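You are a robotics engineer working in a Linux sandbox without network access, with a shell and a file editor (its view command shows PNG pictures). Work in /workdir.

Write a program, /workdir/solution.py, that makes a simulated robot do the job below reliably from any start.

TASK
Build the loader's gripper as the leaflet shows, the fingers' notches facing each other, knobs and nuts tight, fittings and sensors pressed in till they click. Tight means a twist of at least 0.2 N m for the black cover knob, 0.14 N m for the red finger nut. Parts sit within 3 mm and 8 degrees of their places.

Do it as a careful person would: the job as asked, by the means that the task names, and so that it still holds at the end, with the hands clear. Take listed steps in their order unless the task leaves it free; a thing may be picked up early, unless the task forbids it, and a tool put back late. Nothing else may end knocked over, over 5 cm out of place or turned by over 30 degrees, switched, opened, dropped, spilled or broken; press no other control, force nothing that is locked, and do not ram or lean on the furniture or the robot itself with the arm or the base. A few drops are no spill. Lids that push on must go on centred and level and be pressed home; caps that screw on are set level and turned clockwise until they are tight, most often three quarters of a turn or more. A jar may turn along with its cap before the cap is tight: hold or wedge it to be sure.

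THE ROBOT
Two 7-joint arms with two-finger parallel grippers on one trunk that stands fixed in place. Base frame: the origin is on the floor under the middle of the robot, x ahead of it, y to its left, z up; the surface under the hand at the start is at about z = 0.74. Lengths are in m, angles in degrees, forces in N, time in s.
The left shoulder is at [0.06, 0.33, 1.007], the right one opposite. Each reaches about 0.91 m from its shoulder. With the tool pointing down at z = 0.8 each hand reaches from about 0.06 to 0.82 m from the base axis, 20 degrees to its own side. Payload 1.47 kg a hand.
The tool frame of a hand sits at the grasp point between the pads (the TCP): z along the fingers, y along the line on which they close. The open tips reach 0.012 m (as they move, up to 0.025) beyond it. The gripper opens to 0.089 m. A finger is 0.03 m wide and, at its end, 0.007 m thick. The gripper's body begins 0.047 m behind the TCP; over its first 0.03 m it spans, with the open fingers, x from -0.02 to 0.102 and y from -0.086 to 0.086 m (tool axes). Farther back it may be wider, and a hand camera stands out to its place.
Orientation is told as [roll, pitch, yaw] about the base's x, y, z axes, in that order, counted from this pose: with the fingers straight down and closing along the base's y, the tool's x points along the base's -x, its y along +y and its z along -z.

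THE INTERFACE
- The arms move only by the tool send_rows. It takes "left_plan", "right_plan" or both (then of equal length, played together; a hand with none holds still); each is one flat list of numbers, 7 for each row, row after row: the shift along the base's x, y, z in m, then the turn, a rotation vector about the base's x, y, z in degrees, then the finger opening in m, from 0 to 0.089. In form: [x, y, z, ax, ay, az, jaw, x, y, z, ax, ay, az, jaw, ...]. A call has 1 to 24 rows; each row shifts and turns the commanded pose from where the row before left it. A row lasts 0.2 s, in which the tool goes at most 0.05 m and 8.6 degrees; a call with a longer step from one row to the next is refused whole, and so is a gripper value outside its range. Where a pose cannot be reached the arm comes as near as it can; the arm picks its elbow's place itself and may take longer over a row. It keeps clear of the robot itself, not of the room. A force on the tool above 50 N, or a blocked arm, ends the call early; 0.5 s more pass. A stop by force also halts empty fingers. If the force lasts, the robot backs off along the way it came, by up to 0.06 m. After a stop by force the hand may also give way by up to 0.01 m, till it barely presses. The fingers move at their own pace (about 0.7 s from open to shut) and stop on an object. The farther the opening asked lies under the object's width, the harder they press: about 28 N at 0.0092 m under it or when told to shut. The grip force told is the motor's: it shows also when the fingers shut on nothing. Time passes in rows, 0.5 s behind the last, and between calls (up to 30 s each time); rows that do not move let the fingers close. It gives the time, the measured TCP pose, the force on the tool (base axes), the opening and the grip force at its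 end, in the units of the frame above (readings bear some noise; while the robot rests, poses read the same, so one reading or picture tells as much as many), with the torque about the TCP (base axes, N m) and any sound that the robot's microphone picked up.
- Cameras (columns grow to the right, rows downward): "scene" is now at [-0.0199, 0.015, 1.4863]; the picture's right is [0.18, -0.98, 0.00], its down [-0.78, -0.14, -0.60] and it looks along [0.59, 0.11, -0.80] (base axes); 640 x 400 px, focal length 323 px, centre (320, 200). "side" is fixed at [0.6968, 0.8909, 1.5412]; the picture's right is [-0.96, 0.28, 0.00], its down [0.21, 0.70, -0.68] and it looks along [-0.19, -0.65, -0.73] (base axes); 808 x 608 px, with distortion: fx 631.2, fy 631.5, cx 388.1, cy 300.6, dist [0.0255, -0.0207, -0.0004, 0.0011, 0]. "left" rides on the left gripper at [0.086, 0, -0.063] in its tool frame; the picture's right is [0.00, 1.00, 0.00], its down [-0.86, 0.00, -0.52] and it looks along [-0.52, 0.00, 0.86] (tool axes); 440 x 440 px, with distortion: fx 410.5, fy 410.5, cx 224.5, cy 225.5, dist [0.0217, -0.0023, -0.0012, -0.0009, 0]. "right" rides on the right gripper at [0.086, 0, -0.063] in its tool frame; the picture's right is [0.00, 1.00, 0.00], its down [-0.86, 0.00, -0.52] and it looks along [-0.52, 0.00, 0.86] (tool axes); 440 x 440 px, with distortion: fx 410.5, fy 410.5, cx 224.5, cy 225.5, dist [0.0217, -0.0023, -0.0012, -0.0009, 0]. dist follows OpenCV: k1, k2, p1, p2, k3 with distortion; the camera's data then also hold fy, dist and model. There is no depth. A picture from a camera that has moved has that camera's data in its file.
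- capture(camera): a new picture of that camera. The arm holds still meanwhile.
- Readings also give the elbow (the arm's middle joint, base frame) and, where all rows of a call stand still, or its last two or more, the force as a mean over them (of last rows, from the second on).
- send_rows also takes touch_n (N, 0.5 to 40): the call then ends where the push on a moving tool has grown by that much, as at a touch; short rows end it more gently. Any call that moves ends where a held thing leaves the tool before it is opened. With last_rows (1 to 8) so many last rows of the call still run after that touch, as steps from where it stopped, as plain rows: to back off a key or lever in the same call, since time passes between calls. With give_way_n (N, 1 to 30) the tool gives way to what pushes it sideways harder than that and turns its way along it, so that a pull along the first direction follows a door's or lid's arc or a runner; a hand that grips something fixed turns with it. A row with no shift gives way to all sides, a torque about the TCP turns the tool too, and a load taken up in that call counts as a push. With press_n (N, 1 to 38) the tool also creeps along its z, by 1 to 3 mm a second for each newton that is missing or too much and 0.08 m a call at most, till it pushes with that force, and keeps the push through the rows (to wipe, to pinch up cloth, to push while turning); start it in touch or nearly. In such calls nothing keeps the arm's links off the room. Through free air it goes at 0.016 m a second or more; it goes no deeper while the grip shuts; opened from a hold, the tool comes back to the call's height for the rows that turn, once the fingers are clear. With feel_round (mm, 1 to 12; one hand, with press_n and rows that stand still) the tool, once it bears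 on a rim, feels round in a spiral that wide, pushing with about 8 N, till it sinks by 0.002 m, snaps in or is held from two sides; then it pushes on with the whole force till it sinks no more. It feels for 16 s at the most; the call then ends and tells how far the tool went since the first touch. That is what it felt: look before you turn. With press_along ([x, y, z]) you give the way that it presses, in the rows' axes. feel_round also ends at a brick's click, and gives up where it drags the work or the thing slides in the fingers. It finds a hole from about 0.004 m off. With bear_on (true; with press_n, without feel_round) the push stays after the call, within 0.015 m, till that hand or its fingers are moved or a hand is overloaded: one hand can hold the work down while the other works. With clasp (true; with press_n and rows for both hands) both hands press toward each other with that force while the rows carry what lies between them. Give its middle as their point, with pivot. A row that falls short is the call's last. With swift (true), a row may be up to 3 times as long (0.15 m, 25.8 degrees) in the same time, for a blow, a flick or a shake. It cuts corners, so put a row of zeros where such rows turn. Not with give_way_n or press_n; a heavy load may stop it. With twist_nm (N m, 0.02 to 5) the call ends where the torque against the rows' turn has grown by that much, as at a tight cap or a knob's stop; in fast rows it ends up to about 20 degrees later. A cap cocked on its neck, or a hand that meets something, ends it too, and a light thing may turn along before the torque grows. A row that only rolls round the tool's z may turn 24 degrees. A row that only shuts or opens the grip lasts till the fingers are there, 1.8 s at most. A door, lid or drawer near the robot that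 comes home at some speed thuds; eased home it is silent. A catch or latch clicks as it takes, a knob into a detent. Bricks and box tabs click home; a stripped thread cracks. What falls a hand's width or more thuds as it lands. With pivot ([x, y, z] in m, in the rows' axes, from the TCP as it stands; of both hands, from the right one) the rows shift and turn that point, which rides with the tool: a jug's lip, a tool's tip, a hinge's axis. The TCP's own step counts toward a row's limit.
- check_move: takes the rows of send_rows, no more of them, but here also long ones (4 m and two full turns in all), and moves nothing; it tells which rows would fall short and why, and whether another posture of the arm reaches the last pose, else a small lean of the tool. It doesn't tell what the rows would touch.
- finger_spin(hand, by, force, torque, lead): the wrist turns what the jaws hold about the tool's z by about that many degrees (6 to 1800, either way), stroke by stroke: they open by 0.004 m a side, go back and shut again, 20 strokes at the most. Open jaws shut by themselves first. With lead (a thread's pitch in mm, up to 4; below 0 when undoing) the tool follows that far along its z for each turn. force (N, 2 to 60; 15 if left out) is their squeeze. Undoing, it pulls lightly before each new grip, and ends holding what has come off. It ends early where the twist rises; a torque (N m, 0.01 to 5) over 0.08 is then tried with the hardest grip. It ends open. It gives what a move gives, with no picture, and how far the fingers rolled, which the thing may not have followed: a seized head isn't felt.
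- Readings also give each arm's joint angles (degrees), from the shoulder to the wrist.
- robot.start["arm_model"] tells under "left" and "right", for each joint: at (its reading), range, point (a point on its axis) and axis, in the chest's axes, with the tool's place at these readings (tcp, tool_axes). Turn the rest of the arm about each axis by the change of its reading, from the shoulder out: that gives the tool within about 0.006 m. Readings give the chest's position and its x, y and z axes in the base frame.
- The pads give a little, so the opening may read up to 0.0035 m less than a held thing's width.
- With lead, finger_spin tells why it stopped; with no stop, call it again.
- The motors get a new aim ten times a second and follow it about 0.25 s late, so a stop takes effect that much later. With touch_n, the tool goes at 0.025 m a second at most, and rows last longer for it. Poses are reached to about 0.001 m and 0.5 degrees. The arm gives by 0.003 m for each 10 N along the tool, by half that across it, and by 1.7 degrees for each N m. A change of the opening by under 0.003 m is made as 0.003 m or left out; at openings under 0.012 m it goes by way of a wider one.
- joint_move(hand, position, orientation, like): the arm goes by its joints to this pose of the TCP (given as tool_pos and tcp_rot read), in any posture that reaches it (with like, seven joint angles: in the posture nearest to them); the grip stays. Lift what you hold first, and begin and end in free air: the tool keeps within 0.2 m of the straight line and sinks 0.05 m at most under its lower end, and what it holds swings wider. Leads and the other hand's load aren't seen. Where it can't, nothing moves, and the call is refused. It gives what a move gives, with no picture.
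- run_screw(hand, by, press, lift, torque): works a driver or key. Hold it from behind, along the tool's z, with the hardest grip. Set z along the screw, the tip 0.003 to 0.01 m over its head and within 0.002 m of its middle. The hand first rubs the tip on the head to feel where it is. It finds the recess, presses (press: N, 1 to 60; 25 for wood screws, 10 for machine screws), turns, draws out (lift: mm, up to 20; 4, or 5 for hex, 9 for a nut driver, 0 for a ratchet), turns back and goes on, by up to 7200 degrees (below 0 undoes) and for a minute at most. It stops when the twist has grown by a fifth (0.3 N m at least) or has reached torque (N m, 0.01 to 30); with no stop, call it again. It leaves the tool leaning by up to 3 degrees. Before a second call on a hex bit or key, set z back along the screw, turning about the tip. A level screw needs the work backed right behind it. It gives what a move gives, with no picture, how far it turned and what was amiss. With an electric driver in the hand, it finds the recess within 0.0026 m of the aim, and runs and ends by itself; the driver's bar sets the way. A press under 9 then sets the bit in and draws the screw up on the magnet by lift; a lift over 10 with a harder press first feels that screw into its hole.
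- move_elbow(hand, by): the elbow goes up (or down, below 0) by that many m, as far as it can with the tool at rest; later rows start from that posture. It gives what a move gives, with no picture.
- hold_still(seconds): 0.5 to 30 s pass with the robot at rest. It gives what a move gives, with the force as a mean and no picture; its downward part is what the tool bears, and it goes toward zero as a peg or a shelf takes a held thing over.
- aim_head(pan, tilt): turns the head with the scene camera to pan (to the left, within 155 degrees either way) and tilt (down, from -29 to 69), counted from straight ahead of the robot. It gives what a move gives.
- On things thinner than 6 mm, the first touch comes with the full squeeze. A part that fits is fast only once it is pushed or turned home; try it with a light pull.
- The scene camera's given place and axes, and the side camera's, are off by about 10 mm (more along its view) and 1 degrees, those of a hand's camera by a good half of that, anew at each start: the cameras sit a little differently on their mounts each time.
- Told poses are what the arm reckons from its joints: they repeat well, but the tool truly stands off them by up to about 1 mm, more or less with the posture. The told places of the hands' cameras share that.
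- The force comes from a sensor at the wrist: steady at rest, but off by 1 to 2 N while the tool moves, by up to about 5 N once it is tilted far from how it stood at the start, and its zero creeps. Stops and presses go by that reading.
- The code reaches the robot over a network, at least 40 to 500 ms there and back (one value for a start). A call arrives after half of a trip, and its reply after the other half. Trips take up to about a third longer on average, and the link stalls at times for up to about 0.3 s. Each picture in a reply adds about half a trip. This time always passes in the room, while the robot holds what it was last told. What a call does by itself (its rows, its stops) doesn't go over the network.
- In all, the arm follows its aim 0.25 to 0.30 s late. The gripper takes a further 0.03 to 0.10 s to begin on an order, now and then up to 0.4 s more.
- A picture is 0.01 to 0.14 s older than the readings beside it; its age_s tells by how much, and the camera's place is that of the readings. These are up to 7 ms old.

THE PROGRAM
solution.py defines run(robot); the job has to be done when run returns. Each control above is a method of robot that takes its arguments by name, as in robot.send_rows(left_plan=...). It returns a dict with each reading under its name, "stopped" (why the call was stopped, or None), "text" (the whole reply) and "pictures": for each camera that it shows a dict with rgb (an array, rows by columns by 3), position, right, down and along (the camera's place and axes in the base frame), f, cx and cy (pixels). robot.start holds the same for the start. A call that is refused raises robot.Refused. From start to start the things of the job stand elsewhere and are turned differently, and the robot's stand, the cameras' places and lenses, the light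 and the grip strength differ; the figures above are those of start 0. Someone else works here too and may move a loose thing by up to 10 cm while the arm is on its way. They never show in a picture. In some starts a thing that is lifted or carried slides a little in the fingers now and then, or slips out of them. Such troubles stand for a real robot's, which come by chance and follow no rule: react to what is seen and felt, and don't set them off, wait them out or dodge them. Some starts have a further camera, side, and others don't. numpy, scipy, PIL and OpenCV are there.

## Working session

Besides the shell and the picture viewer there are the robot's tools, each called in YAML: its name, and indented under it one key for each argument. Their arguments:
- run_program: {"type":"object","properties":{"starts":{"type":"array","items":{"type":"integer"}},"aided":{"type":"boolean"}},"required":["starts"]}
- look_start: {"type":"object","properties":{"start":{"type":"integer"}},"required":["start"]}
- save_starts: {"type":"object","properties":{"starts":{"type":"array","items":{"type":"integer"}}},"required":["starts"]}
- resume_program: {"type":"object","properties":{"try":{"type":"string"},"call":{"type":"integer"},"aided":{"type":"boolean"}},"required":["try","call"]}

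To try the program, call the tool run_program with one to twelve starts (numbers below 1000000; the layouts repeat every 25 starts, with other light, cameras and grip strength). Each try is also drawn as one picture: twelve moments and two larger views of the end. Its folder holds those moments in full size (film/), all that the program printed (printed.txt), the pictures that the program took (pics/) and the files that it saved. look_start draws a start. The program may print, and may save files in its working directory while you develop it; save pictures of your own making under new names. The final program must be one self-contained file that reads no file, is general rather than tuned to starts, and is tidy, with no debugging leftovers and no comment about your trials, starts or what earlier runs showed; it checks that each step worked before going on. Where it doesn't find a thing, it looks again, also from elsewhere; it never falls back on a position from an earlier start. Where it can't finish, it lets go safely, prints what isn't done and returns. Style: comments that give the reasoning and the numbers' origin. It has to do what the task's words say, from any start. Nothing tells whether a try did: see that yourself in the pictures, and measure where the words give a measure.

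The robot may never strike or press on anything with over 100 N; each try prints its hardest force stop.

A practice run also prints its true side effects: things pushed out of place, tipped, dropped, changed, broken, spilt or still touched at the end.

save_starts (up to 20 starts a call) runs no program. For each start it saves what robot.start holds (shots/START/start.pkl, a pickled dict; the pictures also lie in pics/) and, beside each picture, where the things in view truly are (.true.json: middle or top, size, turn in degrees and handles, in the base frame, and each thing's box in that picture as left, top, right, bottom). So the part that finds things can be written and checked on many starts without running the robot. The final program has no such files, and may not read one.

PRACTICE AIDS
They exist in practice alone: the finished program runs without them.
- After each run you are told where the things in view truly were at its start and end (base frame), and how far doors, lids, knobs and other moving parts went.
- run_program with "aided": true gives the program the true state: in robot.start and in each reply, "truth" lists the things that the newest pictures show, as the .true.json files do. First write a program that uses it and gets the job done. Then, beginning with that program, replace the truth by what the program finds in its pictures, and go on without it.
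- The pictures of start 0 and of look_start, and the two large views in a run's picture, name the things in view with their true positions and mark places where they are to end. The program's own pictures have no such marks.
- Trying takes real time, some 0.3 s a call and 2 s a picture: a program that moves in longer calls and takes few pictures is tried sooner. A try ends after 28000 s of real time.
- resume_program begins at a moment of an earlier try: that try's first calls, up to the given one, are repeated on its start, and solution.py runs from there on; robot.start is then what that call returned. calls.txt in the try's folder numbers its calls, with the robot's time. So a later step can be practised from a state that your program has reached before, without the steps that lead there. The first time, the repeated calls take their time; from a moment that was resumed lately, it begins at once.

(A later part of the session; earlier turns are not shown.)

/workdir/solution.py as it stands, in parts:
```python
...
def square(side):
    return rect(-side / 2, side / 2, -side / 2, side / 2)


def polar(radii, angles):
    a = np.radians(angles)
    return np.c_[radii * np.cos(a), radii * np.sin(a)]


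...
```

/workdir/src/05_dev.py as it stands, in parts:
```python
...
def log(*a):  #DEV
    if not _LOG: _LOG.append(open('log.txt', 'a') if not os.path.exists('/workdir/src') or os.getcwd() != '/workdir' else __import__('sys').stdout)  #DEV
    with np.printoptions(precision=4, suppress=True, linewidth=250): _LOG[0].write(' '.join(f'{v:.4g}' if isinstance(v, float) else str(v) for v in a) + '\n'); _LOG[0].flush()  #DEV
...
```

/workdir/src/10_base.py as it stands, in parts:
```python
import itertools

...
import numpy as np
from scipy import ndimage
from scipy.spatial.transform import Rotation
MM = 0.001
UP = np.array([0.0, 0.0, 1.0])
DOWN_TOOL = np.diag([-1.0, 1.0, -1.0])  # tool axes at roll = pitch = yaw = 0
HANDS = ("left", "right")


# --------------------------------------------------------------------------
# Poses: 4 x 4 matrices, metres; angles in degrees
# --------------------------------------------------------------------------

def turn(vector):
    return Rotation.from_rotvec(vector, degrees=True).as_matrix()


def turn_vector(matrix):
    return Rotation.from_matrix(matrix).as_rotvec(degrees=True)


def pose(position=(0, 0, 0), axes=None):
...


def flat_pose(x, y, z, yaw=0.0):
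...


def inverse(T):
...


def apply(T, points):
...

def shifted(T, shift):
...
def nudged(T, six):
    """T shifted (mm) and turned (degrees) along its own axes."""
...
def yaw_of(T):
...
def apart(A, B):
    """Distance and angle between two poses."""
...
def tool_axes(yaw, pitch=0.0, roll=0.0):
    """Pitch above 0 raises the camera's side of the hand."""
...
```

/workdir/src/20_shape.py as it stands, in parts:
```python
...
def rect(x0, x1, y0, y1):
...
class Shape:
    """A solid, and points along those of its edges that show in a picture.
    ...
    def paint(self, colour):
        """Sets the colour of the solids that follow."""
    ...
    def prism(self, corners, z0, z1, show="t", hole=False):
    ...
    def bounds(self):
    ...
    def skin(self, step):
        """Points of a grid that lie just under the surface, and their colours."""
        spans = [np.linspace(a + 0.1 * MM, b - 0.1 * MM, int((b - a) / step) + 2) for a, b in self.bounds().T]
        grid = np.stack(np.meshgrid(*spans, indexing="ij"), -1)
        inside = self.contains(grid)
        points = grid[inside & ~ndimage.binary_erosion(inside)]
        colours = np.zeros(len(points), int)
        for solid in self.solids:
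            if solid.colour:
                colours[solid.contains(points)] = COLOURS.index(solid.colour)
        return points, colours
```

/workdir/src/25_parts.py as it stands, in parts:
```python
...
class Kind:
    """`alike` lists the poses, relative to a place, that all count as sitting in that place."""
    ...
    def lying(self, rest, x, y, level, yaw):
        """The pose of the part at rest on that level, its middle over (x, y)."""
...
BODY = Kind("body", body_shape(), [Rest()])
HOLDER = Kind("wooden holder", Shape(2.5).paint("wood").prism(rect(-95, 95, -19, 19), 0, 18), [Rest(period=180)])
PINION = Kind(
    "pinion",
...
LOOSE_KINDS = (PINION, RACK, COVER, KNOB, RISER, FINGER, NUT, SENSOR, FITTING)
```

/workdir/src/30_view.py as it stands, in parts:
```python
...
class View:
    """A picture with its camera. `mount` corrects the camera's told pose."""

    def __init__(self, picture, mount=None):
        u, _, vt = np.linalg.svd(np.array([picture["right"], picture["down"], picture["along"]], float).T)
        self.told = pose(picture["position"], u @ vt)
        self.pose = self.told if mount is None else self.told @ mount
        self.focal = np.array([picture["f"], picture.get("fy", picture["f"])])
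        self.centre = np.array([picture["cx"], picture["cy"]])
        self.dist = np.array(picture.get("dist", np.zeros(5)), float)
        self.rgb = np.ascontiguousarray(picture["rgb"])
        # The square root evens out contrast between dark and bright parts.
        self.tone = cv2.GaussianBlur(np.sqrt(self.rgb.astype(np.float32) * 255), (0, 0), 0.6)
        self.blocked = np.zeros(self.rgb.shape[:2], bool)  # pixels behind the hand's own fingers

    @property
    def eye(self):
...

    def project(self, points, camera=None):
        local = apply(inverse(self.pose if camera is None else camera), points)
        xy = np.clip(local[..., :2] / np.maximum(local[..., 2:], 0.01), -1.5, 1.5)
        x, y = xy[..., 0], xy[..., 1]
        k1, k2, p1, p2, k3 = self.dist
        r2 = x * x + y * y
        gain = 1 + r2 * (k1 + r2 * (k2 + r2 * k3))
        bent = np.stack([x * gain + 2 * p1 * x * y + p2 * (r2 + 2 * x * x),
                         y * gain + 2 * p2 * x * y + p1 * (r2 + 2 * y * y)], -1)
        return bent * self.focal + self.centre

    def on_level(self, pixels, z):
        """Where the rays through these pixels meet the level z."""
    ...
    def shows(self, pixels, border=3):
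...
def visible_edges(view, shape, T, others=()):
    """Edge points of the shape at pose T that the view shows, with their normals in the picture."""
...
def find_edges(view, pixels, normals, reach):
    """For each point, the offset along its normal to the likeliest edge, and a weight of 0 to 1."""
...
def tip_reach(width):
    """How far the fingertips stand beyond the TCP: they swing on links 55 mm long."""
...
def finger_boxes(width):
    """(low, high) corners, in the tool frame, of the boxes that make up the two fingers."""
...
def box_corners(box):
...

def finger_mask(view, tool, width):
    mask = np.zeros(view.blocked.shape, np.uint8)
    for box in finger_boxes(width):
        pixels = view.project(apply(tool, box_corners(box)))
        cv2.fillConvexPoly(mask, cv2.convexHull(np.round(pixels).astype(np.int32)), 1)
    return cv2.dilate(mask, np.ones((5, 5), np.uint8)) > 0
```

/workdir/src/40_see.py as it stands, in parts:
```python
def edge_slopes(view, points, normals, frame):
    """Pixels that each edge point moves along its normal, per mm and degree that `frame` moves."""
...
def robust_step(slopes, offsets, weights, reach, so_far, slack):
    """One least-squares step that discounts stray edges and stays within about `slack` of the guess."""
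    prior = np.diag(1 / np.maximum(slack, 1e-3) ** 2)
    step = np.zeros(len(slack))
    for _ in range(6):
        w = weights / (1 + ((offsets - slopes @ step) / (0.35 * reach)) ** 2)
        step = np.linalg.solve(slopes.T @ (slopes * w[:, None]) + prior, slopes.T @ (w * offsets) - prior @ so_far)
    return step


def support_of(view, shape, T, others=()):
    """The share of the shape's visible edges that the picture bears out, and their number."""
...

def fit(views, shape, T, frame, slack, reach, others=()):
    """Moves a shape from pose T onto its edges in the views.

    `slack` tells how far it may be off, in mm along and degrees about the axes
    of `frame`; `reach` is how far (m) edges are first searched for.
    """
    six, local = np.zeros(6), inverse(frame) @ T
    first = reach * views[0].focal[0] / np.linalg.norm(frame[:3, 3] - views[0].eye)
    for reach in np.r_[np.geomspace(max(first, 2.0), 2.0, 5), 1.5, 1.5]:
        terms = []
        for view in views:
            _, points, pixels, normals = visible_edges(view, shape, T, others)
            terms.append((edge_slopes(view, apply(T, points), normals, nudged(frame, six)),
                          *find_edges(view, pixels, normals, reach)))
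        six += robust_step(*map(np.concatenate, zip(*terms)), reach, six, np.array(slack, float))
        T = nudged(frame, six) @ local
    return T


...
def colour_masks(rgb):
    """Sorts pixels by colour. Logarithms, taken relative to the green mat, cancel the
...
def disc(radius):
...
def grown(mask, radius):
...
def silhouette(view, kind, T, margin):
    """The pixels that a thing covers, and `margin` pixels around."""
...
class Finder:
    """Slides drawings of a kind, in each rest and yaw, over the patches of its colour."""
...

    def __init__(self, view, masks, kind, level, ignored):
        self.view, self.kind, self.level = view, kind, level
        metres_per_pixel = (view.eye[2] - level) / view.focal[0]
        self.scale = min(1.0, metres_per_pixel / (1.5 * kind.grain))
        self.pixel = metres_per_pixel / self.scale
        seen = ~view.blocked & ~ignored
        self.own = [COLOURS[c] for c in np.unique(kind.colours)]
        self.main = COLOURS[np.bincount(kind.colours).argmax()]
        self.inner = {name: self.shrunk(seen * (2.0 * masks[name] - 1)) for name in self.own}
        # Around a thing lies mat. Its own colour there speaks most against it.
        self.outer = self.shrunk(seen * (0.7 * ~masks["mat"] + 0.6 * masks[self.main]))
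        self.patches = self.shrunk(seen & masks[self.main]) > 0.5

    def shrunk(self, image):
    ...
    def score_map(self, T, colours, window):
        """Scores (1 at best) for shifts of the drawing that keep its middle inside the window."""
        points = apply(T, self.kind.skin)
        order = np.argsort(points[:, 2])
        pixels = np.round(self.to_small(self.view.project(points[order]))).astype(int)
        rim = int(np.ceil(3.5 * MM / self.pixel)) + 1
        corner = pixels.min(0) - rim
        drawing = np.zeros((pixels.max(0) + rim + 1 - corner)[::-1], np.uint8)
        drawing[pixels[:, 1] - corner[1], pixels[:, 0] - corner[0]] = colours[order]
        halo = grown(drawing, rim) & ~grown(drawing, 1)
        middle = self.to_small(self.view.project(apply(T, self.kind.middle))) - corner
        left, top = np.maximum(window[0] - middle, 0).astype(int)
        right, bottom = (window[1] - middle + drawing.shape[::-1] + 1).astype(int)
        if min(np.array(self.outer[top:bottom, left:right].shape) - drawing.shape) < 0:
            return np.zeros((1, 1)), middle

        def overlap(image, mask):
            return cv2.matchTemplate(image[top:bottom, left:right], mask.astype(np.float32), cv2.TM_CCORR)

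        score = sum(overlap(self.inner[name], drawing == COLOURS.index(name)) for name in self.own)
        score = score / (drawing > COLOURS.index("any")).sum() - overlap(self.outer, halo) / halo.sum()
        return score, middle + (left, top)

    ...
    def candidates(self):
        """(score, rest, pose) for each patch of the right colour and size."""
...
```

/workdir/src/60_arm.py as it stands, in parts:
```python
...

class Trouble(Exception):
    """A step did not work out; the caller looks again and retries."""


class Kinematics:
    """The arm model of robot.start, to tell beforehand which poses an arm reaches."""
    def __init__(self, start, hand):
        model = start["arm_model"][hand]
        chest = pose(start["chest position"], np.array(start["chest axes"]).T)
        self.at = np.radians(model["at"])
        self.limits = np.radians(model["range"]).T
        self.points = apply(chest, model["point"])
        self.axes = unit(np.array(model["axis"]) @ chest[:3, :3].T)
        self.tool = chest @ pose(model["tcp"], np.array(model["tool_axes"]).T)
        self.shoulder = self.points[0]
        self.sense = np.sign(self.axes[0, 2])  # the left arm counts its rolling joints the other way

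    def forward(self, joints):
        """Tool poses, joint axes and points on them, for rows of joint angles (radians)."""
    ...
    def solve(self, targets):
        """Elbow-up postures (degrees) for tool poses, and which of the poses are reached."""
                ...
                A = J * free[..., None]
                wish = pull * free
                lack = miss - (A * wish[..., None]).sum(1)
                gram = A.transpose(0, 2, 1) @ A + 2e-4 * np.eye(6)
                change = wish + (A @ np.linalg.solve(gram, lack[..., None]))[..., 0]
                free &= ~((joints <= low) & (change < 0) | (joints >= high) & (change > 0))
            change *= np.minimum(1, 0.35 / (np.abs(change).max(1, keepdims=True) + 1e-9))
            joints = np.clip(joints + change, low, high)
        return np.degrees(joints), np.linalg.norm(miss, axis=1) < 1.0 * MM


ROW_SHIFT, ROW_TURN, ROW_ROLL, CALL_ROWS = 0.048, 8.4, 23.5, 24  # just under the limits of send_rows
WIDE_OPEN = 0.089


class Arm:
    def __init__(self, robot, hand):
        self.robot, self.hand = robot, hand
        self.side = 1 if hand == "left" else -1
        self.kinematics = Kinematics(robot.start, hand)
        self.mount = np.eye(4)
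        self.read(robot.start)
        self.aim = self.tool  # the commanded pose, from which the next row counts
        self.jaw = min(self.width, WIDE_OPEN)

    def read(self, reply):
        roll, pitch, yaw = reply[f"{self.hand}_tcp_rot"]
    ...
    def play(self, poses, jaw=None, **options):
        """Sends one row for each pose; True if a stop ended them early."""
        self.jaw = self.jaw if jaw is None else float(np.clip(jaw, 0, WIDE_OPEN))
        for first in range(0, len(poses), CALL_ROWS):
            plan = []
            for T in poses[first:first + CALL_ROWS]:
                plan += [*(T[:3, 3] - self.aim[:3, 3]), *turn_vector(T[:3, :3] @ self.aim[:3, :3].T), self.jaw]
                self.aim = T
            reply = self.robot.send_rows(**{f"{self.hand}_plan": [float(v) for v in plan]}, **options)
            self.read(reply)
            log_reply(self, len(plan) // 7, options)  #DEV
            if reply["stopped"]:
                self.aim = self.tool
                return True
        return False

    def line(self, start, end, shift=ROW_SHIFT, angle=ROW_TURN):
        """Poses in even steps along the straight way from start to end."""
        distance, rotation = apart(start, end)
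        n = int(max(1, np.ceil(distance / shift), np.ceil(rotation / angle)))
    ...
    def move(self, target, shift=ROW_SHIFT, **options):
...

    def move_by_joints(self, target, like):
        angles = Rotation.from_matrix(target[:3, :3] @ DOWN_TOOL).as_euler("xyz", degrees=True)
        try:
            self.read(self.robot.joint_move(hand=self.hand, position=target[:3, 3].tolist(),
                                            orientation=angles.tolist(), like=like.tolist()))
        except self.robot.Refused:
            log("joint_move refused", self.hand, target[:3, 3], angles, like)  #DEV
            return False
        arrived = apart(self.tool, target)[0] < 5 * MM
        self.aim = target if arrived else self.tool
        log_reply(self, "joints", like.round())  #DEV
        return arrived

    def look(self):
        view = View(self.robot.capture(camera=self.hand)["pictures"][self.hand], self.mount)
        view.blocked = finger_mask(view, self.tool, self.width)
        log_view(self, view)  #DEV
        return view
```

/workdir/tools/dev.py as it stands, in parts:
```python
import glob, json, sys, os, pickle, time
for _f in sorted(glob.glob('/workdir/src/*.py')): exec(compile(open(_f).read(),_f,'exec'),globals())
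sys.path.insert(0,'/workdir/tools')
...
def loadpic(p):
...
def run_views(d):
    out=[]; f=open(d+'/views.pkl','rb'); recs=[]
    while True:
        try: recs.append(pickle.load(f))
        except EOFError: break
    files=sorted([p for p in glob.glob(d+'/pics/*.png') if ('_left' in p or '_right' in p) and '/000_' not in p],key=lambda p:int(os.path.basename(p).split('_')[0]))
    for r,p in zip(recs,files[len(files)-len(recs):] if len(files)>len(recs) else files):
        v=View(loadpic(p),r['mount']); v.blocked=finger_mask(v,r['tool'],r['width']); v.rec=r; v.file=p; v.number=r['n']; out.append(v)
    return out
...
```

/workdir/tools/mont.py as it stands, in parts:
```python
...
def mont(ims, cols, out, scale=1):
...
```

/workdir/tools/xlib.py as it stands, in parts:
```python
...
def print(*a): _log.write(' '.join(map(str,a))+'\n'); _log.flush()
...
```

View /workdir/v/a.png

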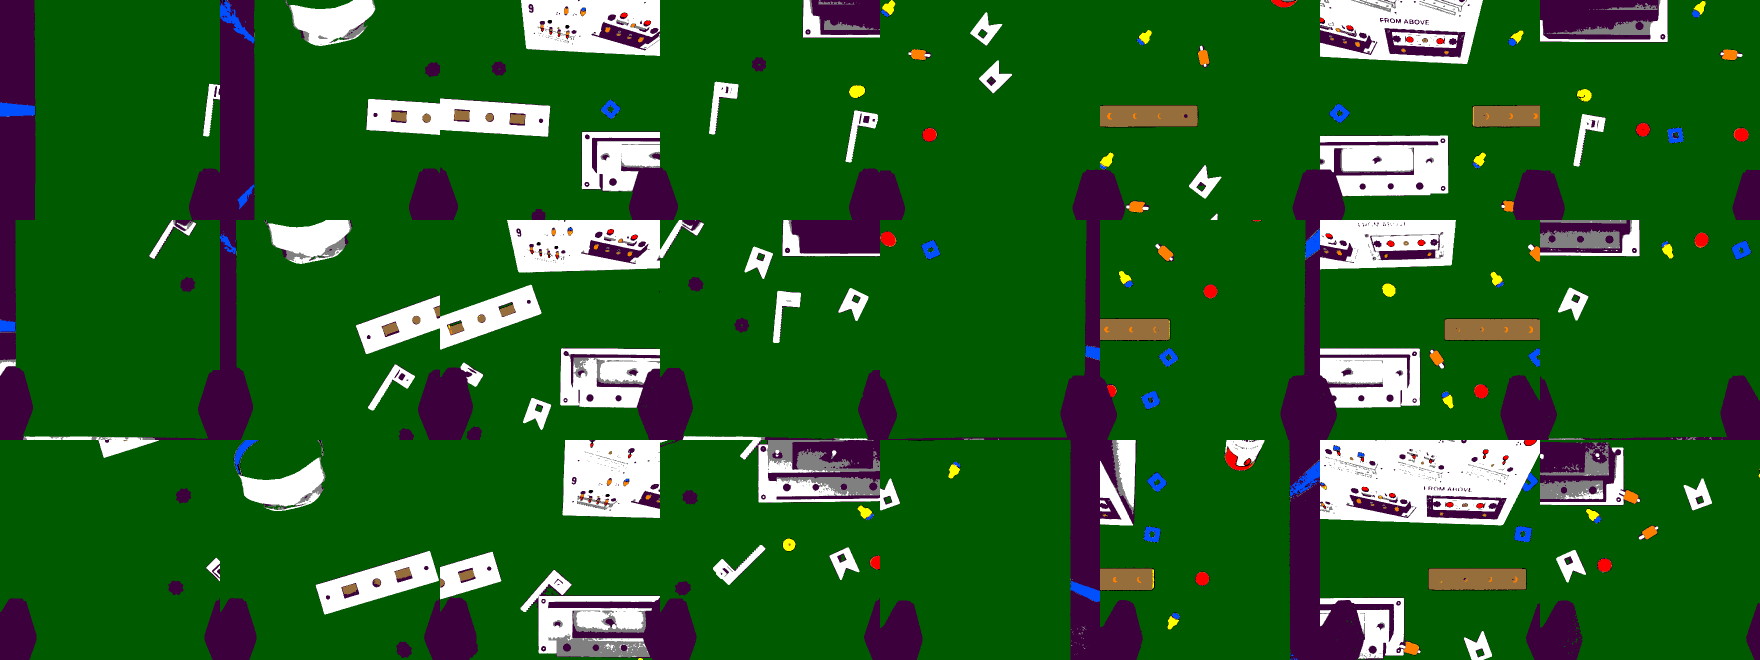

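```bash
cd /workdir && python3 - <<'EOF'
s=open('src/20_shape.py').read()
s=s.replace('''        spans = [np.linspace(a + 0.1 * MM, b - 0.1 * MM, int((b - a) / step) + 2) for a, b in self.bounds().T]
''','''        faces = np.array([(s.low + 0.1 * MM, s.high - 0.1 * MM) for s in self.solids if s.colour]).reshape(-1, 3)
        spans = [np.union1d(np.arange(at.min(), at.max(), step), at) for at in faces.T]
''')
open('src/20_shape.py','w').write(s)
s=open('src/40_see.py').read()
s=s.replace('''        self.outer = self.shrunk(seen * (0.7 * ~masks["mat"] + 0.6 * masks[self.main]))
''','''        self.outer = self.shrunk(seen * (0.7 * ~masks["mat"] + 0.6 * masks[self.main] - 0.4)) + 0.4
''')
s=s.replace('''        rim = int(np.ceil(3.5 * MM / self.pixel)) + 1
''','''        blur = 2 if self.scale > 0.75 else 1  # colours bleed by a pixel or two
        rim = int(np.ceil(3 * MM / self.pixel)) + blur
''').replace("~grown(drawing, 1)","~grown(drawing, blur)")
s=s.replace('''def fit(views, shape, T, frame, slack, reach, others=()):
    """Moves a shape from pose T onto its edges in the views.''','''def fit(view, shape, T, frame, slack, reach, others=()):
    """Moves a shape from pose T onto its edges in the view.''')
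s=s.replace('''    first = reach * views[0].focal[0] / np.linalg.norm(frame[:3, 3] - views[0].eye)
    for reach in np.r_[np.geomspace(max(first, 2.0), 2.0, 5), 1.5, 1.5]:
        terms = []
        for view in views:
            _, points, pixels, normals = visible_edges(view, shape, T, others)
            terms.append((edge_slopes(view, apply(T, points), normals, nudged(frame, six)),
                          *find_edges(view, pixels, normals, reach)))
        six += robust_step(*map(np.concatenate, zip(*terms)), reach, six, np.array(slack, float))
        T = nudged(frame, six) @ local
    return T
''','''    first = reach * view.focal[0] / np.linalg.norm(frame[:3, 3] - view.eye)
    for reach in np.r_[np.geomspace(max(first, 2.0), 2.0, 5), 1.5, 1.5]:
        _, points, pixels, normals = visible_edges(view, shape, T, others)
        slopes = edge_slopes(view, apply(T, points), normals, nudged(frame, six))
        six += robust_step(slopes, *find_edges(view, pixels, normals, reach), reach, six, np.array(slack, float))
        T = nudged(frame, six) @ local
    return T


def best_fit(view, shape, T, frame, slack, reach, starts, others=()):
    """Fits from several first guesses (nudges of `frame`); gives the best support and its pose."""
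    fits = []
    for six in starts:
        moved = nudged(frame, six)
        found = fit(view, shape, moved @ inverse(frame) @ T, moved, slack, reach, others)
        fits.append((support_of(view, shape, found, others)[0], found))
    return max(fits, key=lambda entry: entry[0])
''')
s=s.replace('''    prior = np.diag(1 / np.maximum(slack, 1e-3) ** 2)
    step = np.zeros(len(slack))
''','''    free = slack > 0
    slopes = slopes * free
    prior = np.diag(1 / np.where(free, slack, 1.0) ** 2)
    step = np.zeros(len(slack))
''')
open('src/40_see.py','w').write(s)
EOF
cat > src/50_scene.py <<'EOF'


# --------------------------------------------------------------------------
# What is where, and what room there is for the hand
# --------------------------------------------------------------------------

TABLE = 0.74  # the level that the task gives; the calibration refines it
MAP_CORNER, MAP_SIZE, CELL = np.array([0.1, -0.9]), (720, 1200), 1.5 * MM
COARSE = 3  # cells of the map to one cell of the relief
RELIEF_LEVELS = np.array([0, 10, 20, 30, 45, 60, 80, 100, 125, 150, 180, 210, 240, 270]) * MM
TALLEST = 0.29  # the leaflet, an A3 sheet that leans back


def box_points(box, step):
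    """Points on the faces of a box."""
    spans = [np.linspace(a, b, int(abs(b - a) / step) + 2) for a, b in np.transpose(box)]
    grid = np.stack(np.meshgrid(*spans, indexing="ij"), -1)
    faces = np.ones(grid.shape[:3], bool)
    faces[1:-1, 1:-1, 1:-1] = False
    return grid[faces]


@functools.cache
def hand_points(narrow, wide):
    """Tool-frame points on the fingers as they move between two openings, and on the rest of the hand."""
    fingers = [box_points(box, 3.5 * MM) for width in {narrow, wide} for box in finger_boxes(width)]
    tip, knuckle = tip_reach(narrow) / MM, wide / MM / 2 + 50
    boxes = [((-16, -knuckle, tip - 95), (16, knuckle, tip - 58)),
             ((-24, -52, -75), (24, 52, -44)), ((-38, -52, -155), (38, 52, -72)),  # the gripper's body
             ((-57, -18, -120), (-33, 18, -80)),  # its plug
             ((30, -15, -100), (110, 15, -55)),  # the camera on its bracket
             ((-50, -50, -290), (50, 50, -160))]  # the wrist
    return np.concatenate(fingers), np.concatenate([box_points(np.array(box) * MM, 14 * MM) for box in boxes])


def cells_of(points):
    index = ((points[..., :2] - MAP_CORNER) / CELL).astype(int)
    return np.clip(index[..., 0], 0, MAP_SIZE[0] - 1), np.clip(index[..., 1], 0, MAP_SIZE[1] - 1)


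class Heights:
    """A height map, widened by three margins: for fingertips, for the hand, and for travel."""

    def __init__(self, heights):
        self.tight, self.loose, self.wide = (cv2.dilate(heights, disc(n)) for n in (1, 6, 12))

    @staticmethod
    def gaps(heights, poses, points):
        """For each pose, how far the points stay above the map."""
        poses = np.asarray(poses, np.float32)
        placed = points.astype(np.float32) @ poses[:, :3, :3].transpose(0, 2, 1) + poses[:, None, :3, 3]
        return (placed[..., 2] - heights[cells_of(placed)]).min(1)

    def crowding(self, tools, narrow, wide):
        """0 where the hand has room, 1 where the fingers come near something, infinite where it collides."""
        fingers, rest = hand_points(narrow, wide)
        fits = (self.gaps(self.tight, tools, fingers) > 0.5 * MM) & (self.gaps(self.loose, tools, rest) > 4 * MM)
        return np.where(fits, self.gaps(self.loose, tools, fingers) < 0, np.inf)


class Thing:
    def __init__(self, kind, pose, merit=1.0):
        self.kind, self.pose, self.merit = kind, pose, merit
        self.fixed = False  # part of the bench or of the assembly

    @property
    def middle(self):
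        return apply(self.pose, self.kind.middle)


class Scene:
    """Known things, and a relief of whatever else hides the mat."""

    def __init__(self, body):
        self.body = Thing(BODY, body)
        self.body.fixed = True
        self.level = body[2, 3]
        self.things = [self.body]
        index = np.indices((MAP_SIZE[0] // COARSE, MAP_SIZE[1] // COARSE)).reshape(2, -1).T
        self.ground = MAP_CORNER + (index + 0.5) * CELL * COARSE
        self.relief = np.full(len(self.ground), TALLEST)
        self.mat = np.array([[np.inf, np.inf], [-np.inf, -np.inf]])  # its lowest and highest x and y

    def loose(self, kind=None):
        return [thing for thing in self.things if not thing.fixed and kind in (None, thing.kind)]

    def solids(self, without=None, error=np.eye(4)):
        return [(thing.kind.shape, error @ thing.pose) for thing in self.things if thing.fixed and thing is not without]

    def heights(self, without=None):
        # What is not mat beside or before the table is floor.
        off_table = (self.ground < self.mat[0] + 0.02).any(1) | (self.ground[:, 1] > self.mat[1, 1] - 0.02)
        relief = np.where(off_table, 0, self.relief).astype(np.float32).reshape(MAP_SIZE[0] // COARSE, -1)
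        relief = cv2.medianBlur(relief, 3)  # scratches and grain are no obstacles
        heights = np.kron(relief, np.ones((COARSE, COARSE), np.float32)) + np.float32(self.level)
        for thing in self.things:
            if thing is not without:
                points = apply(thing.pose, thing.kind.skin)
                np.maximum.at(heights, cells_of(points), points[:, 2].astype(np.float32))
        return Heights(heights)

    def carve(self, view):
        """The space between the camera and the mat, or a known thing, is free of anything else."""
        clear = view.masks["mat"].copy()
        on_mat = view.on_level(np.argwhere(~grown(~clear, 4))[::50, ::-1], self.level)[:, :2]
        self.mat = np.array([np.minimum(self.mat[0], on_mat.min(0)), np.maximum(self.mat[1], on_mat.max(0))])
        for thing in self.things:
            clear |= silhouette(view, thing.kind, thing.pose, 5)
        for height in RELIEF_LEVELS[RELIEF_LEVELS < view.eye[2] - self.level - 0.1]:
            cells = np.flatnonzero(self.relief > height)
            pixels = view.project(np.c_[self.ground[cells], np.full(len(cells), self.level + height)])
            shown = view.shows(pixels)
            u, v = np.round(pixels[shown]).astype(int).T
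            self.relief[cells[shown][clear[v, u]]] = height

    def detect(self, view, kinds):
        """The things of these kinds that lie on the mat in this view."""
        pixel = (view.eye[2] - self.level) / view.focal[0]
        # No part is over 60 mm wide: anything that holds an 80 mm disc is the leaflet or the floor.
        depth = cv2.distanceTransform((~view.masks["mat"]).astype(np.uint8), cv2.DIST_L2, 5)
        ignored = ndimage.distance_transform_edt(depth * pixel < 0.04) * pixel < 0.04 if depth.max() * pixel > 0.04 \
            else np.zeros(depth.shape, bool)
        for thing in self.things:
            if thing.fixed and thing.kind is not TRESTLE:
                ignored |= silhouette(view, thing.kind, thing.pose, 2)
        found = []
        while kinds:  # another pass finds things that touch one of their own colour
            seen = []
            for kind in kinds:
                for score, rest, T in Finder(view, kind, self.level, ignored).candidates():
                    if score > 0.3:
                        slack = (5, 5, 0, 0, 0, 10 * (rest.period > 0))
                        T = fit(view, kind.shape, T, pose(apply(T, kind.middle)), slack, 3 * MM, self.solids())
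                        seen.append(Thing(kind, T, score * support_of(view, kind.shape, T, self.solids())[0]))
                        log("      seen", kind.name, seen[-1].middle * 1000, yaw_of(T), score, seen[-1].merit)  #DEV
            kinds = set()
            for thing in sorted(seen, key=lambda thing: -thing.merit):
                own = silhouette(view, thing.kind, thing.pose, 0)
                if thing.merit > 0.25 and (own & ignored).sum() < 0.4 * own.sum():
                    found.append(thing)
                    kinds.add(thing.kind)
                    ignored |= grown(own, 3)
        return found

    def notice(self, view, kinds=LOOSE_KINDS):
        """Updates the things from a view that looks down; returns those that it shows."""
        found = self.detect(view, kinds)
        for thing in self.loose():
            own = silhouette(view, thing.kind, thing.pose, 0) & ~view.blocked
            if own.sum() > 100 and view.masks["mat"][own].mean() > 0.75:
                self.things.remove(thing)  # only mat lies there now
        for thing in found:
            twins = [other for other in self.loose(thing.kind)
                     if np.linalg.norm(other.middle - thing.middle) < 0.8 * thing.kind.radius]
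            whole = view.shows(view.project(apply(thing.pose, thing.kind.skin))).mean() > 0.9
            if whole or all(thing.merit > other.merit for other in twins):
                self.things = [other for other in self.things if other not in twins] + [thing]
        return [thing for thing in found if thing in self.things]


def find_body(view):
    """The support and pose of the likeliest body in a view that looks down; the camera may be uncalibrated."""
    best = (0.0, None)
    for score, _, T in Finder(view, BODY, TABLE, np.zeros_like(view.blocked)).candidates():
        if score > 0.3:
            starts = [(x, 0, 0, 0, 0, yaw) for x in (-6, 0, 6) for yaw in (0, 180)]
            frame = pose(apply(T, BODY.middle), T[:3, :3])
            support, T = best_fit(view, BODY.shape, T, frame, (10, 10, 8, 1, 1, 3), 6 * MM, starts)
            log("      body", T[:3, 3] * 1000, yaw_of(T), score, support)  #DEV
            best = max(best, (support * score ** 0.5, T), key=lambda entry: entry[0])
    return best


def calibrate(sightings, body):
    """The body's pose and each camera's mount that best explain the sightings.

    A sighting is (hand, told camera pose, pose of the body in the camera's frame).
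    """
    corners = box_corners(BODY.shape.bounds())

    def unpack(x):
        return nudged(body, (*x[:3], 0, 0, x[3])), {hand: nudged(np.eye(4), x[4 + 6 * i:10 + 6 * i])
                                                  for i, hand in enumerate(HANDS)}

    def misfit(x):
        T, mounts = unpack(x)
        errors = [(apply(told @ mounts[hand] @ seen, corners) - apply(T, corners)).ravel() / MM
                  for hand, told, seen in sightings]
        # Height is the weakest direction, so it leans on the table's given level.
        return np.concatenate(errors + [[5 * (T[2, 3] - TABLE) / MM], 0.02 * x[4:]])

    x = optimize.least_squares(misfit, np.zeros(16), loss="soft_l1").x
    log("calibration", x, "rms", misfit(x)[:-13].reshape(-1, 24).std(1))  #DEV
    return unpack(x)
EOF
python3 - <<'EOF'
import re
s=open('/workdir/src/10_base.py').read()
s=s.replace("import itertools","import functools\nimport itertools").replace("from scipy import ndimage","from scipy import ndimage, optimize")
open('/workdir/src/10_base.py','w').write(s)
s=open('/workdir/src/40_see.py').read()
s=s.replace("def __init__(self, view, masks, kind, level, ignored):\n        self.view, self.kind, self.level = view, kind, level\n","def __init__(self, view, kind, level, ignored):\n        self.view, self.kind, self.level = view, kind, level\n        masks = view.masks\n")
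open('/workdir/src/40_see.py','w').write(s)
s=open('/workdir/src/30_view.py').read()
s=s.replace('''    def project(self''','''    @functools.cached_property
    def masks(self):
        return colour_masks(self.rgb)

    def project(self''')
open('/workdir/src/30_view.py','w').write(s)
s=open('/workdir/src/25_parts.py').read()
s=s.replace('''PINION = Kind(''','''TRESTLE = Kind("trestle", Shape().paint("wood").prism(rect(-80, -30, -28, 28), 0, 14).prism(rect(30, 80, -28, 28), 0, 14), [])
PINION = Kind(''')
open('/workdir/src/25_parts.py','w').write(s)
EOF
cat > /tmp/det.py <<'EOF'
exec(open('/workdir/tools/dev.py').read())
ims=[]
for s in (3,4,24):
    vs=run_views(f'runs/008_start{s}'); t0=time.time()
    R=[find_body(v) for v in vs]; print('time',time.time()-t0)
    b={h:max([(r[0],i) for i,(r,v) in enumerate(zip(R,vs)) if v.rec['hand']==h]) for h in HANDS}; print(b)
    T=R[b['left'][1]][1]; body=flat_pose(T[0,3],T[1,3],.74,yaw_of(T))
    for h in HANDS:
        v=vs[b[h][1]]; m=inverse(v.told)@body@inverse(R[b[h][1]][1])@v.told
        for w in vs:
            if w.rec['hand']==h: w.pose=w.told@m; w.blocked=finger_mask(w,w.rec['tool'],w.rec['width'])
    sc=Scene(body); t0=time.time(); L=log; log=lambda *a:0
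    for v in vs: sc.notice(v,LOOSE_KINDS+(HOLDER,))
    for v in vs: sc.carve(v)
    H=sc.heights(); print('time',time.time()-t0); log=L
    print(*[f'{t.kind.name[:6]} {t.merit:.2f} {(t.middle[:2]*1000).round()}' for t in sorted(sc.things,key=lambda t:t.kind.name)],sep=' | ')
    ims.append(cv2.applyColorMap((np.sqrt(np.clip(H.tight-.74,0,.3)/.3)*255).astype(np.uint8)[::-1,::-1],cv2.COLORMAP_JET))
mont(ims,2,'v/a.png',.6)
EOF
python3 /tmp/det.py
```

```text
      body [915.5635  69.2057 730.0216] 177 0.5124 0.4313
      body [ 900.1743 -103.6686  727.0223] 177.6 0.4994 0.442
      body [663.8952 -46.6313 744.0845] 0.07808 0.6746 0.8434
      body [663.325  -45.7618 741.0202] 0.2719 0.3726 0.9036
time 14.358184337615967
{'left': (np.float64(0.30869260979826707), 2), 'right': (np.float64(0.6927185797612281), 6)}
time 6.887806177139282
body 1.00 [931.  68.] | fittin 0.56 [ 316. -313.] | fittin 0.68 [ 676. -248.] | fittin 0.47 [ 914. -334.] | fittin 0.67 [693. 354.] | fittin 0.61 [933. 267.] | fittin 0.56 [331. 283.] | knob 0.63 [841. 260.] | notche 0.87 [ 366. -123.] | notche 0.85 [ 462. -110.] | notche 0.88 [ 966. -145.] | nut 0.81 [ 569. -246.] | nut 0.85 [565. 158.] | nut 0.80 [586. 351.] | pinion 0.70 [492.  46.] | rack 0.76 [583.  52.] | riser 0.87 [825.  -5.] | riser 0.80 [580. 222.] | sensor 0.48 [ 410. -256.] | sensor 0.51 [ 720. -135.] | sensor 0.47 [1009. -277.] | sensor 0.51 [426. 340.] | wooden 0.61 [ 832. -248.] | wooden 0.34 [849. 353.]
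      body [919.1152  99.7728 732.1338] -178.8 0.3816 0.3876
      body [676.057   -1.7831 742.2988] -0.495 0.4552 0.7727
      body [950.7574 -56.6926 740.578 ] 2.049 0.4516 0.5204
      body [674.6603  10.7467 742.2766] 0.06661 0.4159 0.8358
time 14.49153184890747
{'left': (np.float64(0.5212823242231902), 2), 'right': (np.float64(0.5389565050162312), 6)}
time 8.618860006332397
body 1.00 [661.  -2.] | cover 0.53 [778. 288.] | fittin 0.59 [ 854. -292.] | fittin 0.56 [ 612. -196.] | knob 0.51 [547. 302.] | knob 0.49 [466. 211.] | notche 0.90 [589. 177.] | notche 0.89 [506.  -9.] | nut 0.81 [ 831. -460.] | nut 0.70 [ 631. -261.] | pinion 0.79 [833. -77.] | rack 0.73 [632. 335.] | rack 0.75 [481. 122.] | riser 0.81 [ 700. -375.] | riser 0.77 [ 613. -342.] | sensor 0.48 [ 908. -370.] | sensor 0.48 [ 696. -172.] | wooden 0.57 [ 754. -282.]
      body [623.3114  41.2687 745.3344] 0.4163 0.4891 0.85
      body [623.2845  43.5374 744.9968] 0.3138 0.599 0.8846
      body [617.7627  42.6909 738.9344] 0.3437 0.3786 0.8344
time 11.475587844848633
{'left': (np.float64(0.6845758895448416), 3), 'right': (np.float64(0.5134141354397995), 7)}
time 7.309304475784302
body 1.00 [608.  43.] | cover 0.68 [693. 364.] | fittin 0.60 [ 620. -372.] | fittin 0.57 [531. -31.] | knob 0.60 [380. 328.] | knob 0.54 [559. 313.] | notche 0.91 [ 572. -238.] | notche 0.84 [429.  10.] | nut 0.88 [ 706. -430.] | nut 0.85 [432. -55.] | pinion 0.81 [467. 117.] | rack 0.60 [664. 162.] | rack 0.70 [438. 216.] | riser 0.81 [ 794. -330.] | riser 0.25 [ 898. -340.] | sensor 0.53 [ 496. -141.] | sensor 0.27 [ 569. -105.] | wooden 0.59 [ 705. -237.]
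```

View /workdir/v/a.png

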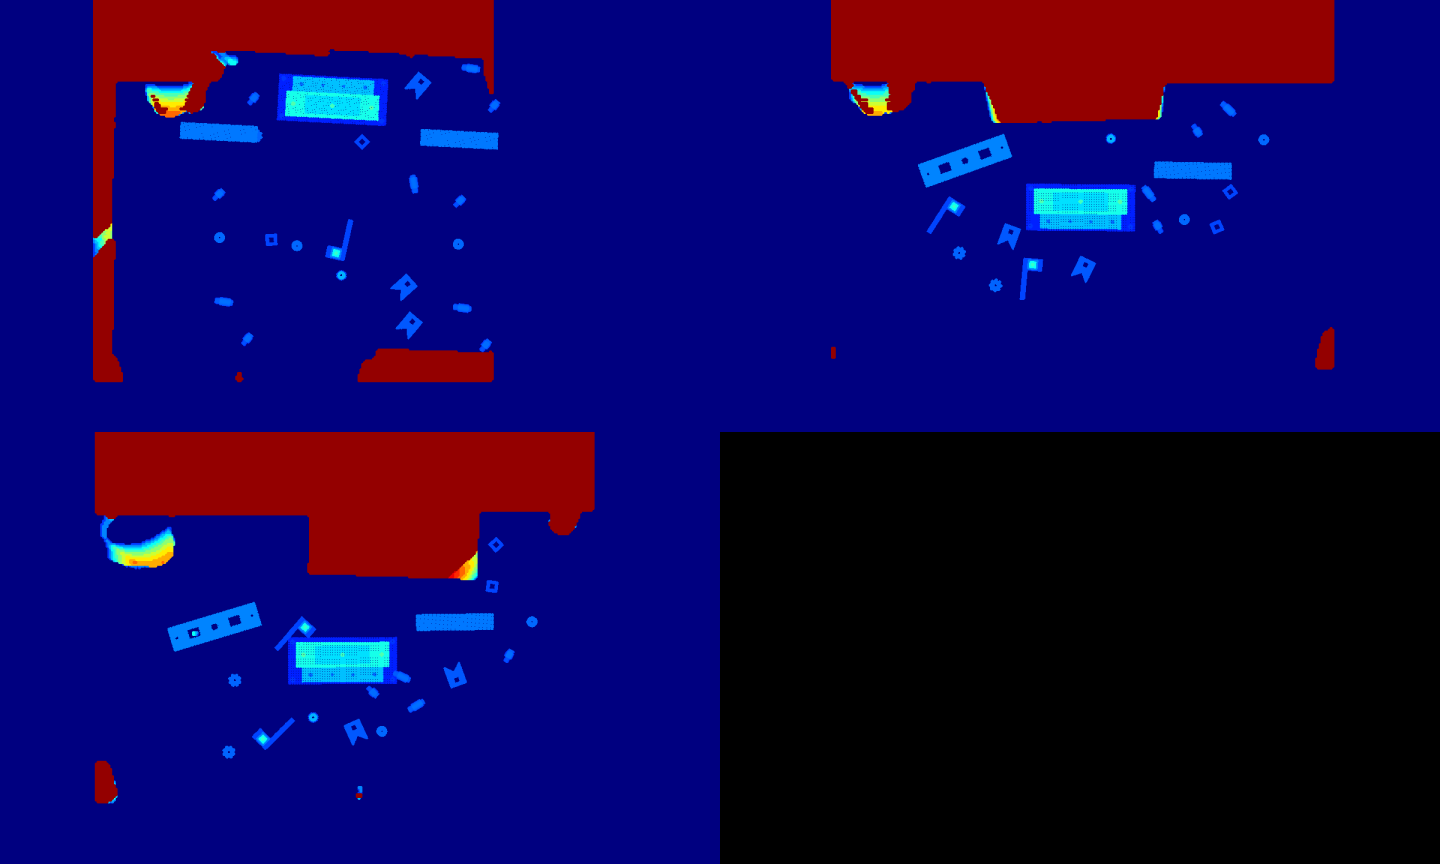

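```bash
cd /workdir && python3 - <<'EOF'
import pickle
d=pickle.load(open('shots/0/start.pkl','rb')); print(d['arm_model']['left']['range'], d['arm_model']['right']['range']); print([k for k in d])
s=open('src/50_scene.py').read()
a=s.index('    def notice(self'); b=s.index('def find_body')
s=s[:a]+'''    def notice(self, view, kinds=LOOSE_KINDS, newer=True):
        """Updates the things from a view that looks down; returns those taken over from it.

        A thing seen whole in a `newer` view replaces its old record; else the clearer sight wins.
        """
        found = self.detect(view, kinds)
        for thing in self.loose():
            own = silhouette(view, thing.kind, thing.pose, 0) & ~view.blocked
            if newer and own.sum() > 100 and view.masks["mat"][own].mean() > 0.75:
                self.things.remove(thing)  # only mat lies there now
        for thing in found:
            twins = [other for other in self.loose(thing.kind)
                     if np.linalg.norm(other.middle - thing.middle) < 0.8 * thing.kind.radius]
            whole = view.shows(view.project(apply(thing.pose, thing.kind.skin))).mean() > 0.9
            if newer and whole or all(thing.merit > other.merit for other in twins):
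                self.things = [other for other in self.things if other not in twins] + [thing]
        return [thing for thing in found if thing in self.things]


'''+s[b:]
s=s.replace("thing.merit > 0.25","thing.merit > 0.2")
open('src/50_scene.py','w').write(s)

s=open('src/60_arm.py').read()
s=s.replace('''class Trouble(Exception):
    """A step did not work out; the caller looks again and retries."""


''','')
s=s.replace('''        return np.degrees(joints), np.linalg.norm(miss, axis=1) < 1.0 * MM
''','''        return np.degrees(joints), np.linalg.norm(miss, axis=1) < 1.0 * MM

    def strain(self, targets):
        """A cost for each tool pose: 0 in mid-range, growing toward the joints' ends, infinite out of reach."""
        if not len(targets):
            return np.zeros(0)
        joints, reached = self.solve(targets)
        _, _, upper_roll, elbow, fore_roll, wrist, roll = joints.T
        excess = [(np.abs(roll) - 130) / 35, (50 - elbow) / 15, (np.abs(fore_roll) - 80) / 50,
                  (np.abs(upper_roll) - 30) / 30, (np.abs(wrist) - 100) / 30]
        return np.where(reached, np.maximum(excess, 0).sum(0) + np.abs(roll) / 600, np.inf)
''')
s=s.replace('''        self.jaw = min(self.width, WIDE_OPEN)
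''','''        self.jaw = min(self.width, WIDE_OPEN)
        self.load = None  # the Load that the hand holds
''')
s=s.replace('''            if reply["stopped"]:
                self.aim = self.tool
                return True
        return False
''','''            if reply["stopped"]:
                self.aim = self.tool
            if self.load and self.width < self.load.width - 3 * MM:
                raise Trouble(f"the {self.load.kind.name} slipped out of the fingers")
            if reply["stopped"]:
                return True
        return False
''')
s=s.replace('''    def move_by_joints(''','''    def rise(self, height, **options):
        return self.move(shifted(self.aim, height * UP), 0.015, **options)

    def set_jaw(self, opening):
        self.play([self.aim], opening)

    def settle(self, target, tolerance=0.25 * MM, tries=3):
        """Friction leaves the tool up to 1 mm off its aim, so the aim moves on by the rest."""
        for _ in range(tries):
            distance, angle = apart(self.tool, target)
            if distance > 6 * MM or angle > 4:
                raise Trouble("the arm does not get there")
            if distance < tolerance and angle < 0.2:
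                return
            self.play([self.corrected(target, target)])

    def corrected(self, target, meant):
        """The aim for a target, given how far the tool stands off the pose `meant` for it now."""
        aim = pose(target[:3, 3] + self.aim[:3, 3] - self.tool[:3, 3])
        aim[:3, :3] = self.aim[:3, :3] @ self.tool[:3, :3].T @ target[:3, :3]
        return aim

    def move_by_joints(''')
s=s.replace("self.play([self.corrected(target, target)])","self.play([self.corrected(target)])").replace('''    def corrected(self, target, meant):
        """The aim for a target, given how far the tool stands off the pose `meant` for it now."""''','''    def corrected(self, target):
        """The aim for a nearby target, if the tool goes on standing off its aim as it does now."""''')
open('src/60_arm.py','w').write(s)
s=open('src/10_base.py').read()
s=s.replace('''HANDS = ("left", "right")
''','''HANDS = ("left", "right")


class Trouble(Exception):
    """A step did not work out; the caller looks again and retries."""
''')
s+='''

def tilt_of(tools):
    """How far tool poses lean from pointing straight down."""
    return np.degrees(np.arccos(np.clip(-tools[..., 2, 2], -1, 1)))
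'''
open('src/10_base.py','w').write(s)
EOF
cat > src/70_plan.py <<'EOF'


# --------------------------------------------------------------------------
# The leaflet's steps, and planning how to get a part from the mat to its place
# --------------------------------------------------------------------------

class Step:
    """One part to mount: its place `at` (x, y, z in mm, yaw) on its parent, the body by default.

    mouth: how far over its place the part meets what guides it (mm).
    top: how far over its place the highest thing under it reaches.
    drop: how far over its place the fingers may let go of it.
    lean: how far the hand may lean while it holds the part there.
    twist: the twist (N m) that the task calls tight, for what is screwed on.
    """

    def __init__(self, name, kind, at, mouth, top=0.0, drop=0.0, lean=31, parent=None, twist=None, clicks=False):
        self.name, self.kind, self.parent, self.lean = name, kind, parent, lean
        self.local = flat_pose(*np.array(at[:3]) * MM, at[3])
        self.mouth, self.top, self.drop = mouth * MM, max(top, mouth) * MM, drop * MM
        self.twist, self.clicks = twist, clicks
        self.thing = None  # set once the part sits in its place

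    def place(self, scene):
        return (self.parent.thing if self.parent else scene.body).pose @ self.local


def leaflet_steps():
    """The posts stand in the middle of the cover's slots, 53 mm out; the left rack's bar runs in front."""
    sides = (("left", 1), ("right", -1))
    racks = [Step(f"{name} rack", RACK, (0, 53 * side, 36.2, 90 * side), 12, top=28) for name, side in sides]
    steps = [Step("pinion", PINION, (0, 0, 36.2, 0), 22), *racks,
             Step("cover", COVER, (0, 0, 48, 90), 16, top=43, drop=3.5)]
    steps += [Step(f"{name} knob", KNOB, (0, 98 * side, 54, 0), 9.2, lean=3, twist=0.2) for name, side in sides]
    for kind, height, options in ((RISER, 19.5, {}), (FINGER, 31.5, {}), (NUT, 45.5, {"lean": 3, "twist": 0.14})):
        mouth = 55 - height if kind is NUT else 44.5 - height  # the stud's top, or the post's
        steps += [Step(f"{name} {kind.name}", kind, (0, 0, height, 0), mouth, top=55 - height, parent=rack, **options)
                  for (name, _), rack in zip(sides, racks)]
    for kind, out in ((FITTING, 26), (SENSOR, 80)):
        steps += [Step(f"{name} {kind.name}", kind, (-50, out * side, 18, 0), 12, drop=5.5, lean=42, clicks=True)
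                  for name, side in sides]
    return steps


class Grasp:
    def __init__(self, local, width, opening, cost):
        self.local, self.width, self.opening, self.cost = local, width, opening, cost


class Plan:
    """An arm takes a thing with a grasp and brings it to `goal`: its place, or else a stop on the way."""

    def __init__(self, cost, arm=None, grasp=None, goal=None):
        self.cost, self.arm, self.grasp, self.goal = cost, arm, grasp, goal
        self.final = True


PITCHES = (0, 10, -10, 20, -20, 30, -30, 40, 50, 60)  # past 60 the gripper's body meets the table
RELEASE = 6 * MM  # how much the fingers open to let go


def pad_pose(grip, middle, axes, pitch, floor):
    """The tool pose that has a grip's middle between the pads and their lowest corner not under `floor`."""
    lean = np.radians(abs(pitch))
    aside = min(10, 0.225 * abs(pitch)) * MM  # a leaning pad takes the part near its low corner
    depth = min(grip.depth, (middle[2] - floor - (15.5 * MM - aside) * np.sin(lean)) / np.cos(lean))
    return pose(middle - axes @ (-np.sign(pitch) * aside, 0, tip_reach(grip.width) - depth), axes)


def grasps_of(kind, T, level, heights):
    """The grasps for which there is room around a part at pose T."""
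    grasps = []
    for grip in kind.grips:
        middle = apply(T, grip.middle)
        floor = max(level + 1.5 * MM, middle[2] - grip.depth)
        ways = [(yaw + flip, pitch) for x, y, z in grip.lines @ T[:3, :3].T if abs(z) < 0.3
                for yaw in [np.degrees(np.arctan2(-x, y))] for flip in (0, 180) for pitch in PITCHES]
        if not ways:
            continue
        tools = np.array([pad_pose(grip, middle, tool_axes(*way), way[1], floor) for way in ways])
        # Where it is cramped, the fingers open less or stay higher.
        choices = [(spare, rise) for rise in (0, 3 * MM, 6 * MM) for spare in (12 * MM, 6 * MM)]
        costs = np.full((len(choices), len(ways)), np.inf)
        for row, (spare, rise) in enumerate(choices):
            todo = costs.min(0) > 0.7 * row
            if todo.any():
                raised = tools[todo] + pose(rise * UP) - np.eye(4)
                costs[row, todo] = 0.7 * row + heights.crowding(raised, grip.width, grip.width + spare)
        for tool, row, cost in zip(tools, costs.argmin(0), costs.min(0)):
            spare, rise = choices[row]
            if np.isfinite(cost):
                grasps.append(Grasp(inverse(T) @ shifted(tool, rise * UP), grip.width, grip.width + spare,
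                                    cost + grip.cost + tilt_of(tool) / 15))
    return grasps


def best_move(arms, T, grasps, goals, heights, lean, drop=0.0, onward=0.0):
    """The cheapest Plan from pose T to one of the goals, each of which has an `onward` cost."""
    best = Plan(np.inf)
    for width in {grasp.width for grasp in grasps}:
        group = [grasp for grasp in grasps if grasp.width == width]
        locals_ = np.array([grasp.local for grasp in group])
        ends = np.array(goals)[None] @ locals_[:, None]
        upright = tilt_of(ends) <= lean
        if not upright.any():
            continue
        # With round parts many pairs of grasp and goal end in the same tool pose.
        _, first, again = np.unique(np.round(ends[upright].reshape(-1, 16) + 1e-5, 3), axis=0,
                                    return_index=True, return_inverse=True)
        distinct = ends[upright][first]
        room = 0.5 * heights.crowding(distinct + pose(drop * UP) - np.eye(4), width, width + RELEASE)
        for arm in arms:
            put = room + tilt_of(distinct) / 10
            put[np.isfinite(put)] += arm.kinematics.strain(distinct[np.isfinite(put)])
            costs = np.full(upright.shape, np.inf)
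            costs[upright] = put[again.ravel()]
            useful = np.isfinite(costs).any(1)
            costs[useful] += arm.kinematics.strain(T @ locals_[useful])[:, None]
            costs += np.array([grasp.cost for grasp in group])[:, None] + onward
            i, j = np.unravel_index(costs.argmin(), costs.shape)
            if costs[i, j] < best.cost:
                best = Plan(costs[i, j], arm, group[i], goals[j])
    return best


def free_spot(scene, heights, kind):
    """A clear spot on the mat in front of the robot, where both hands reach in any yaw."""
    room = cv2.distanceTransform((heights.tight < scene.level + MM).astype(np.uint8), cv2.DIST_L2, 5) * CELL
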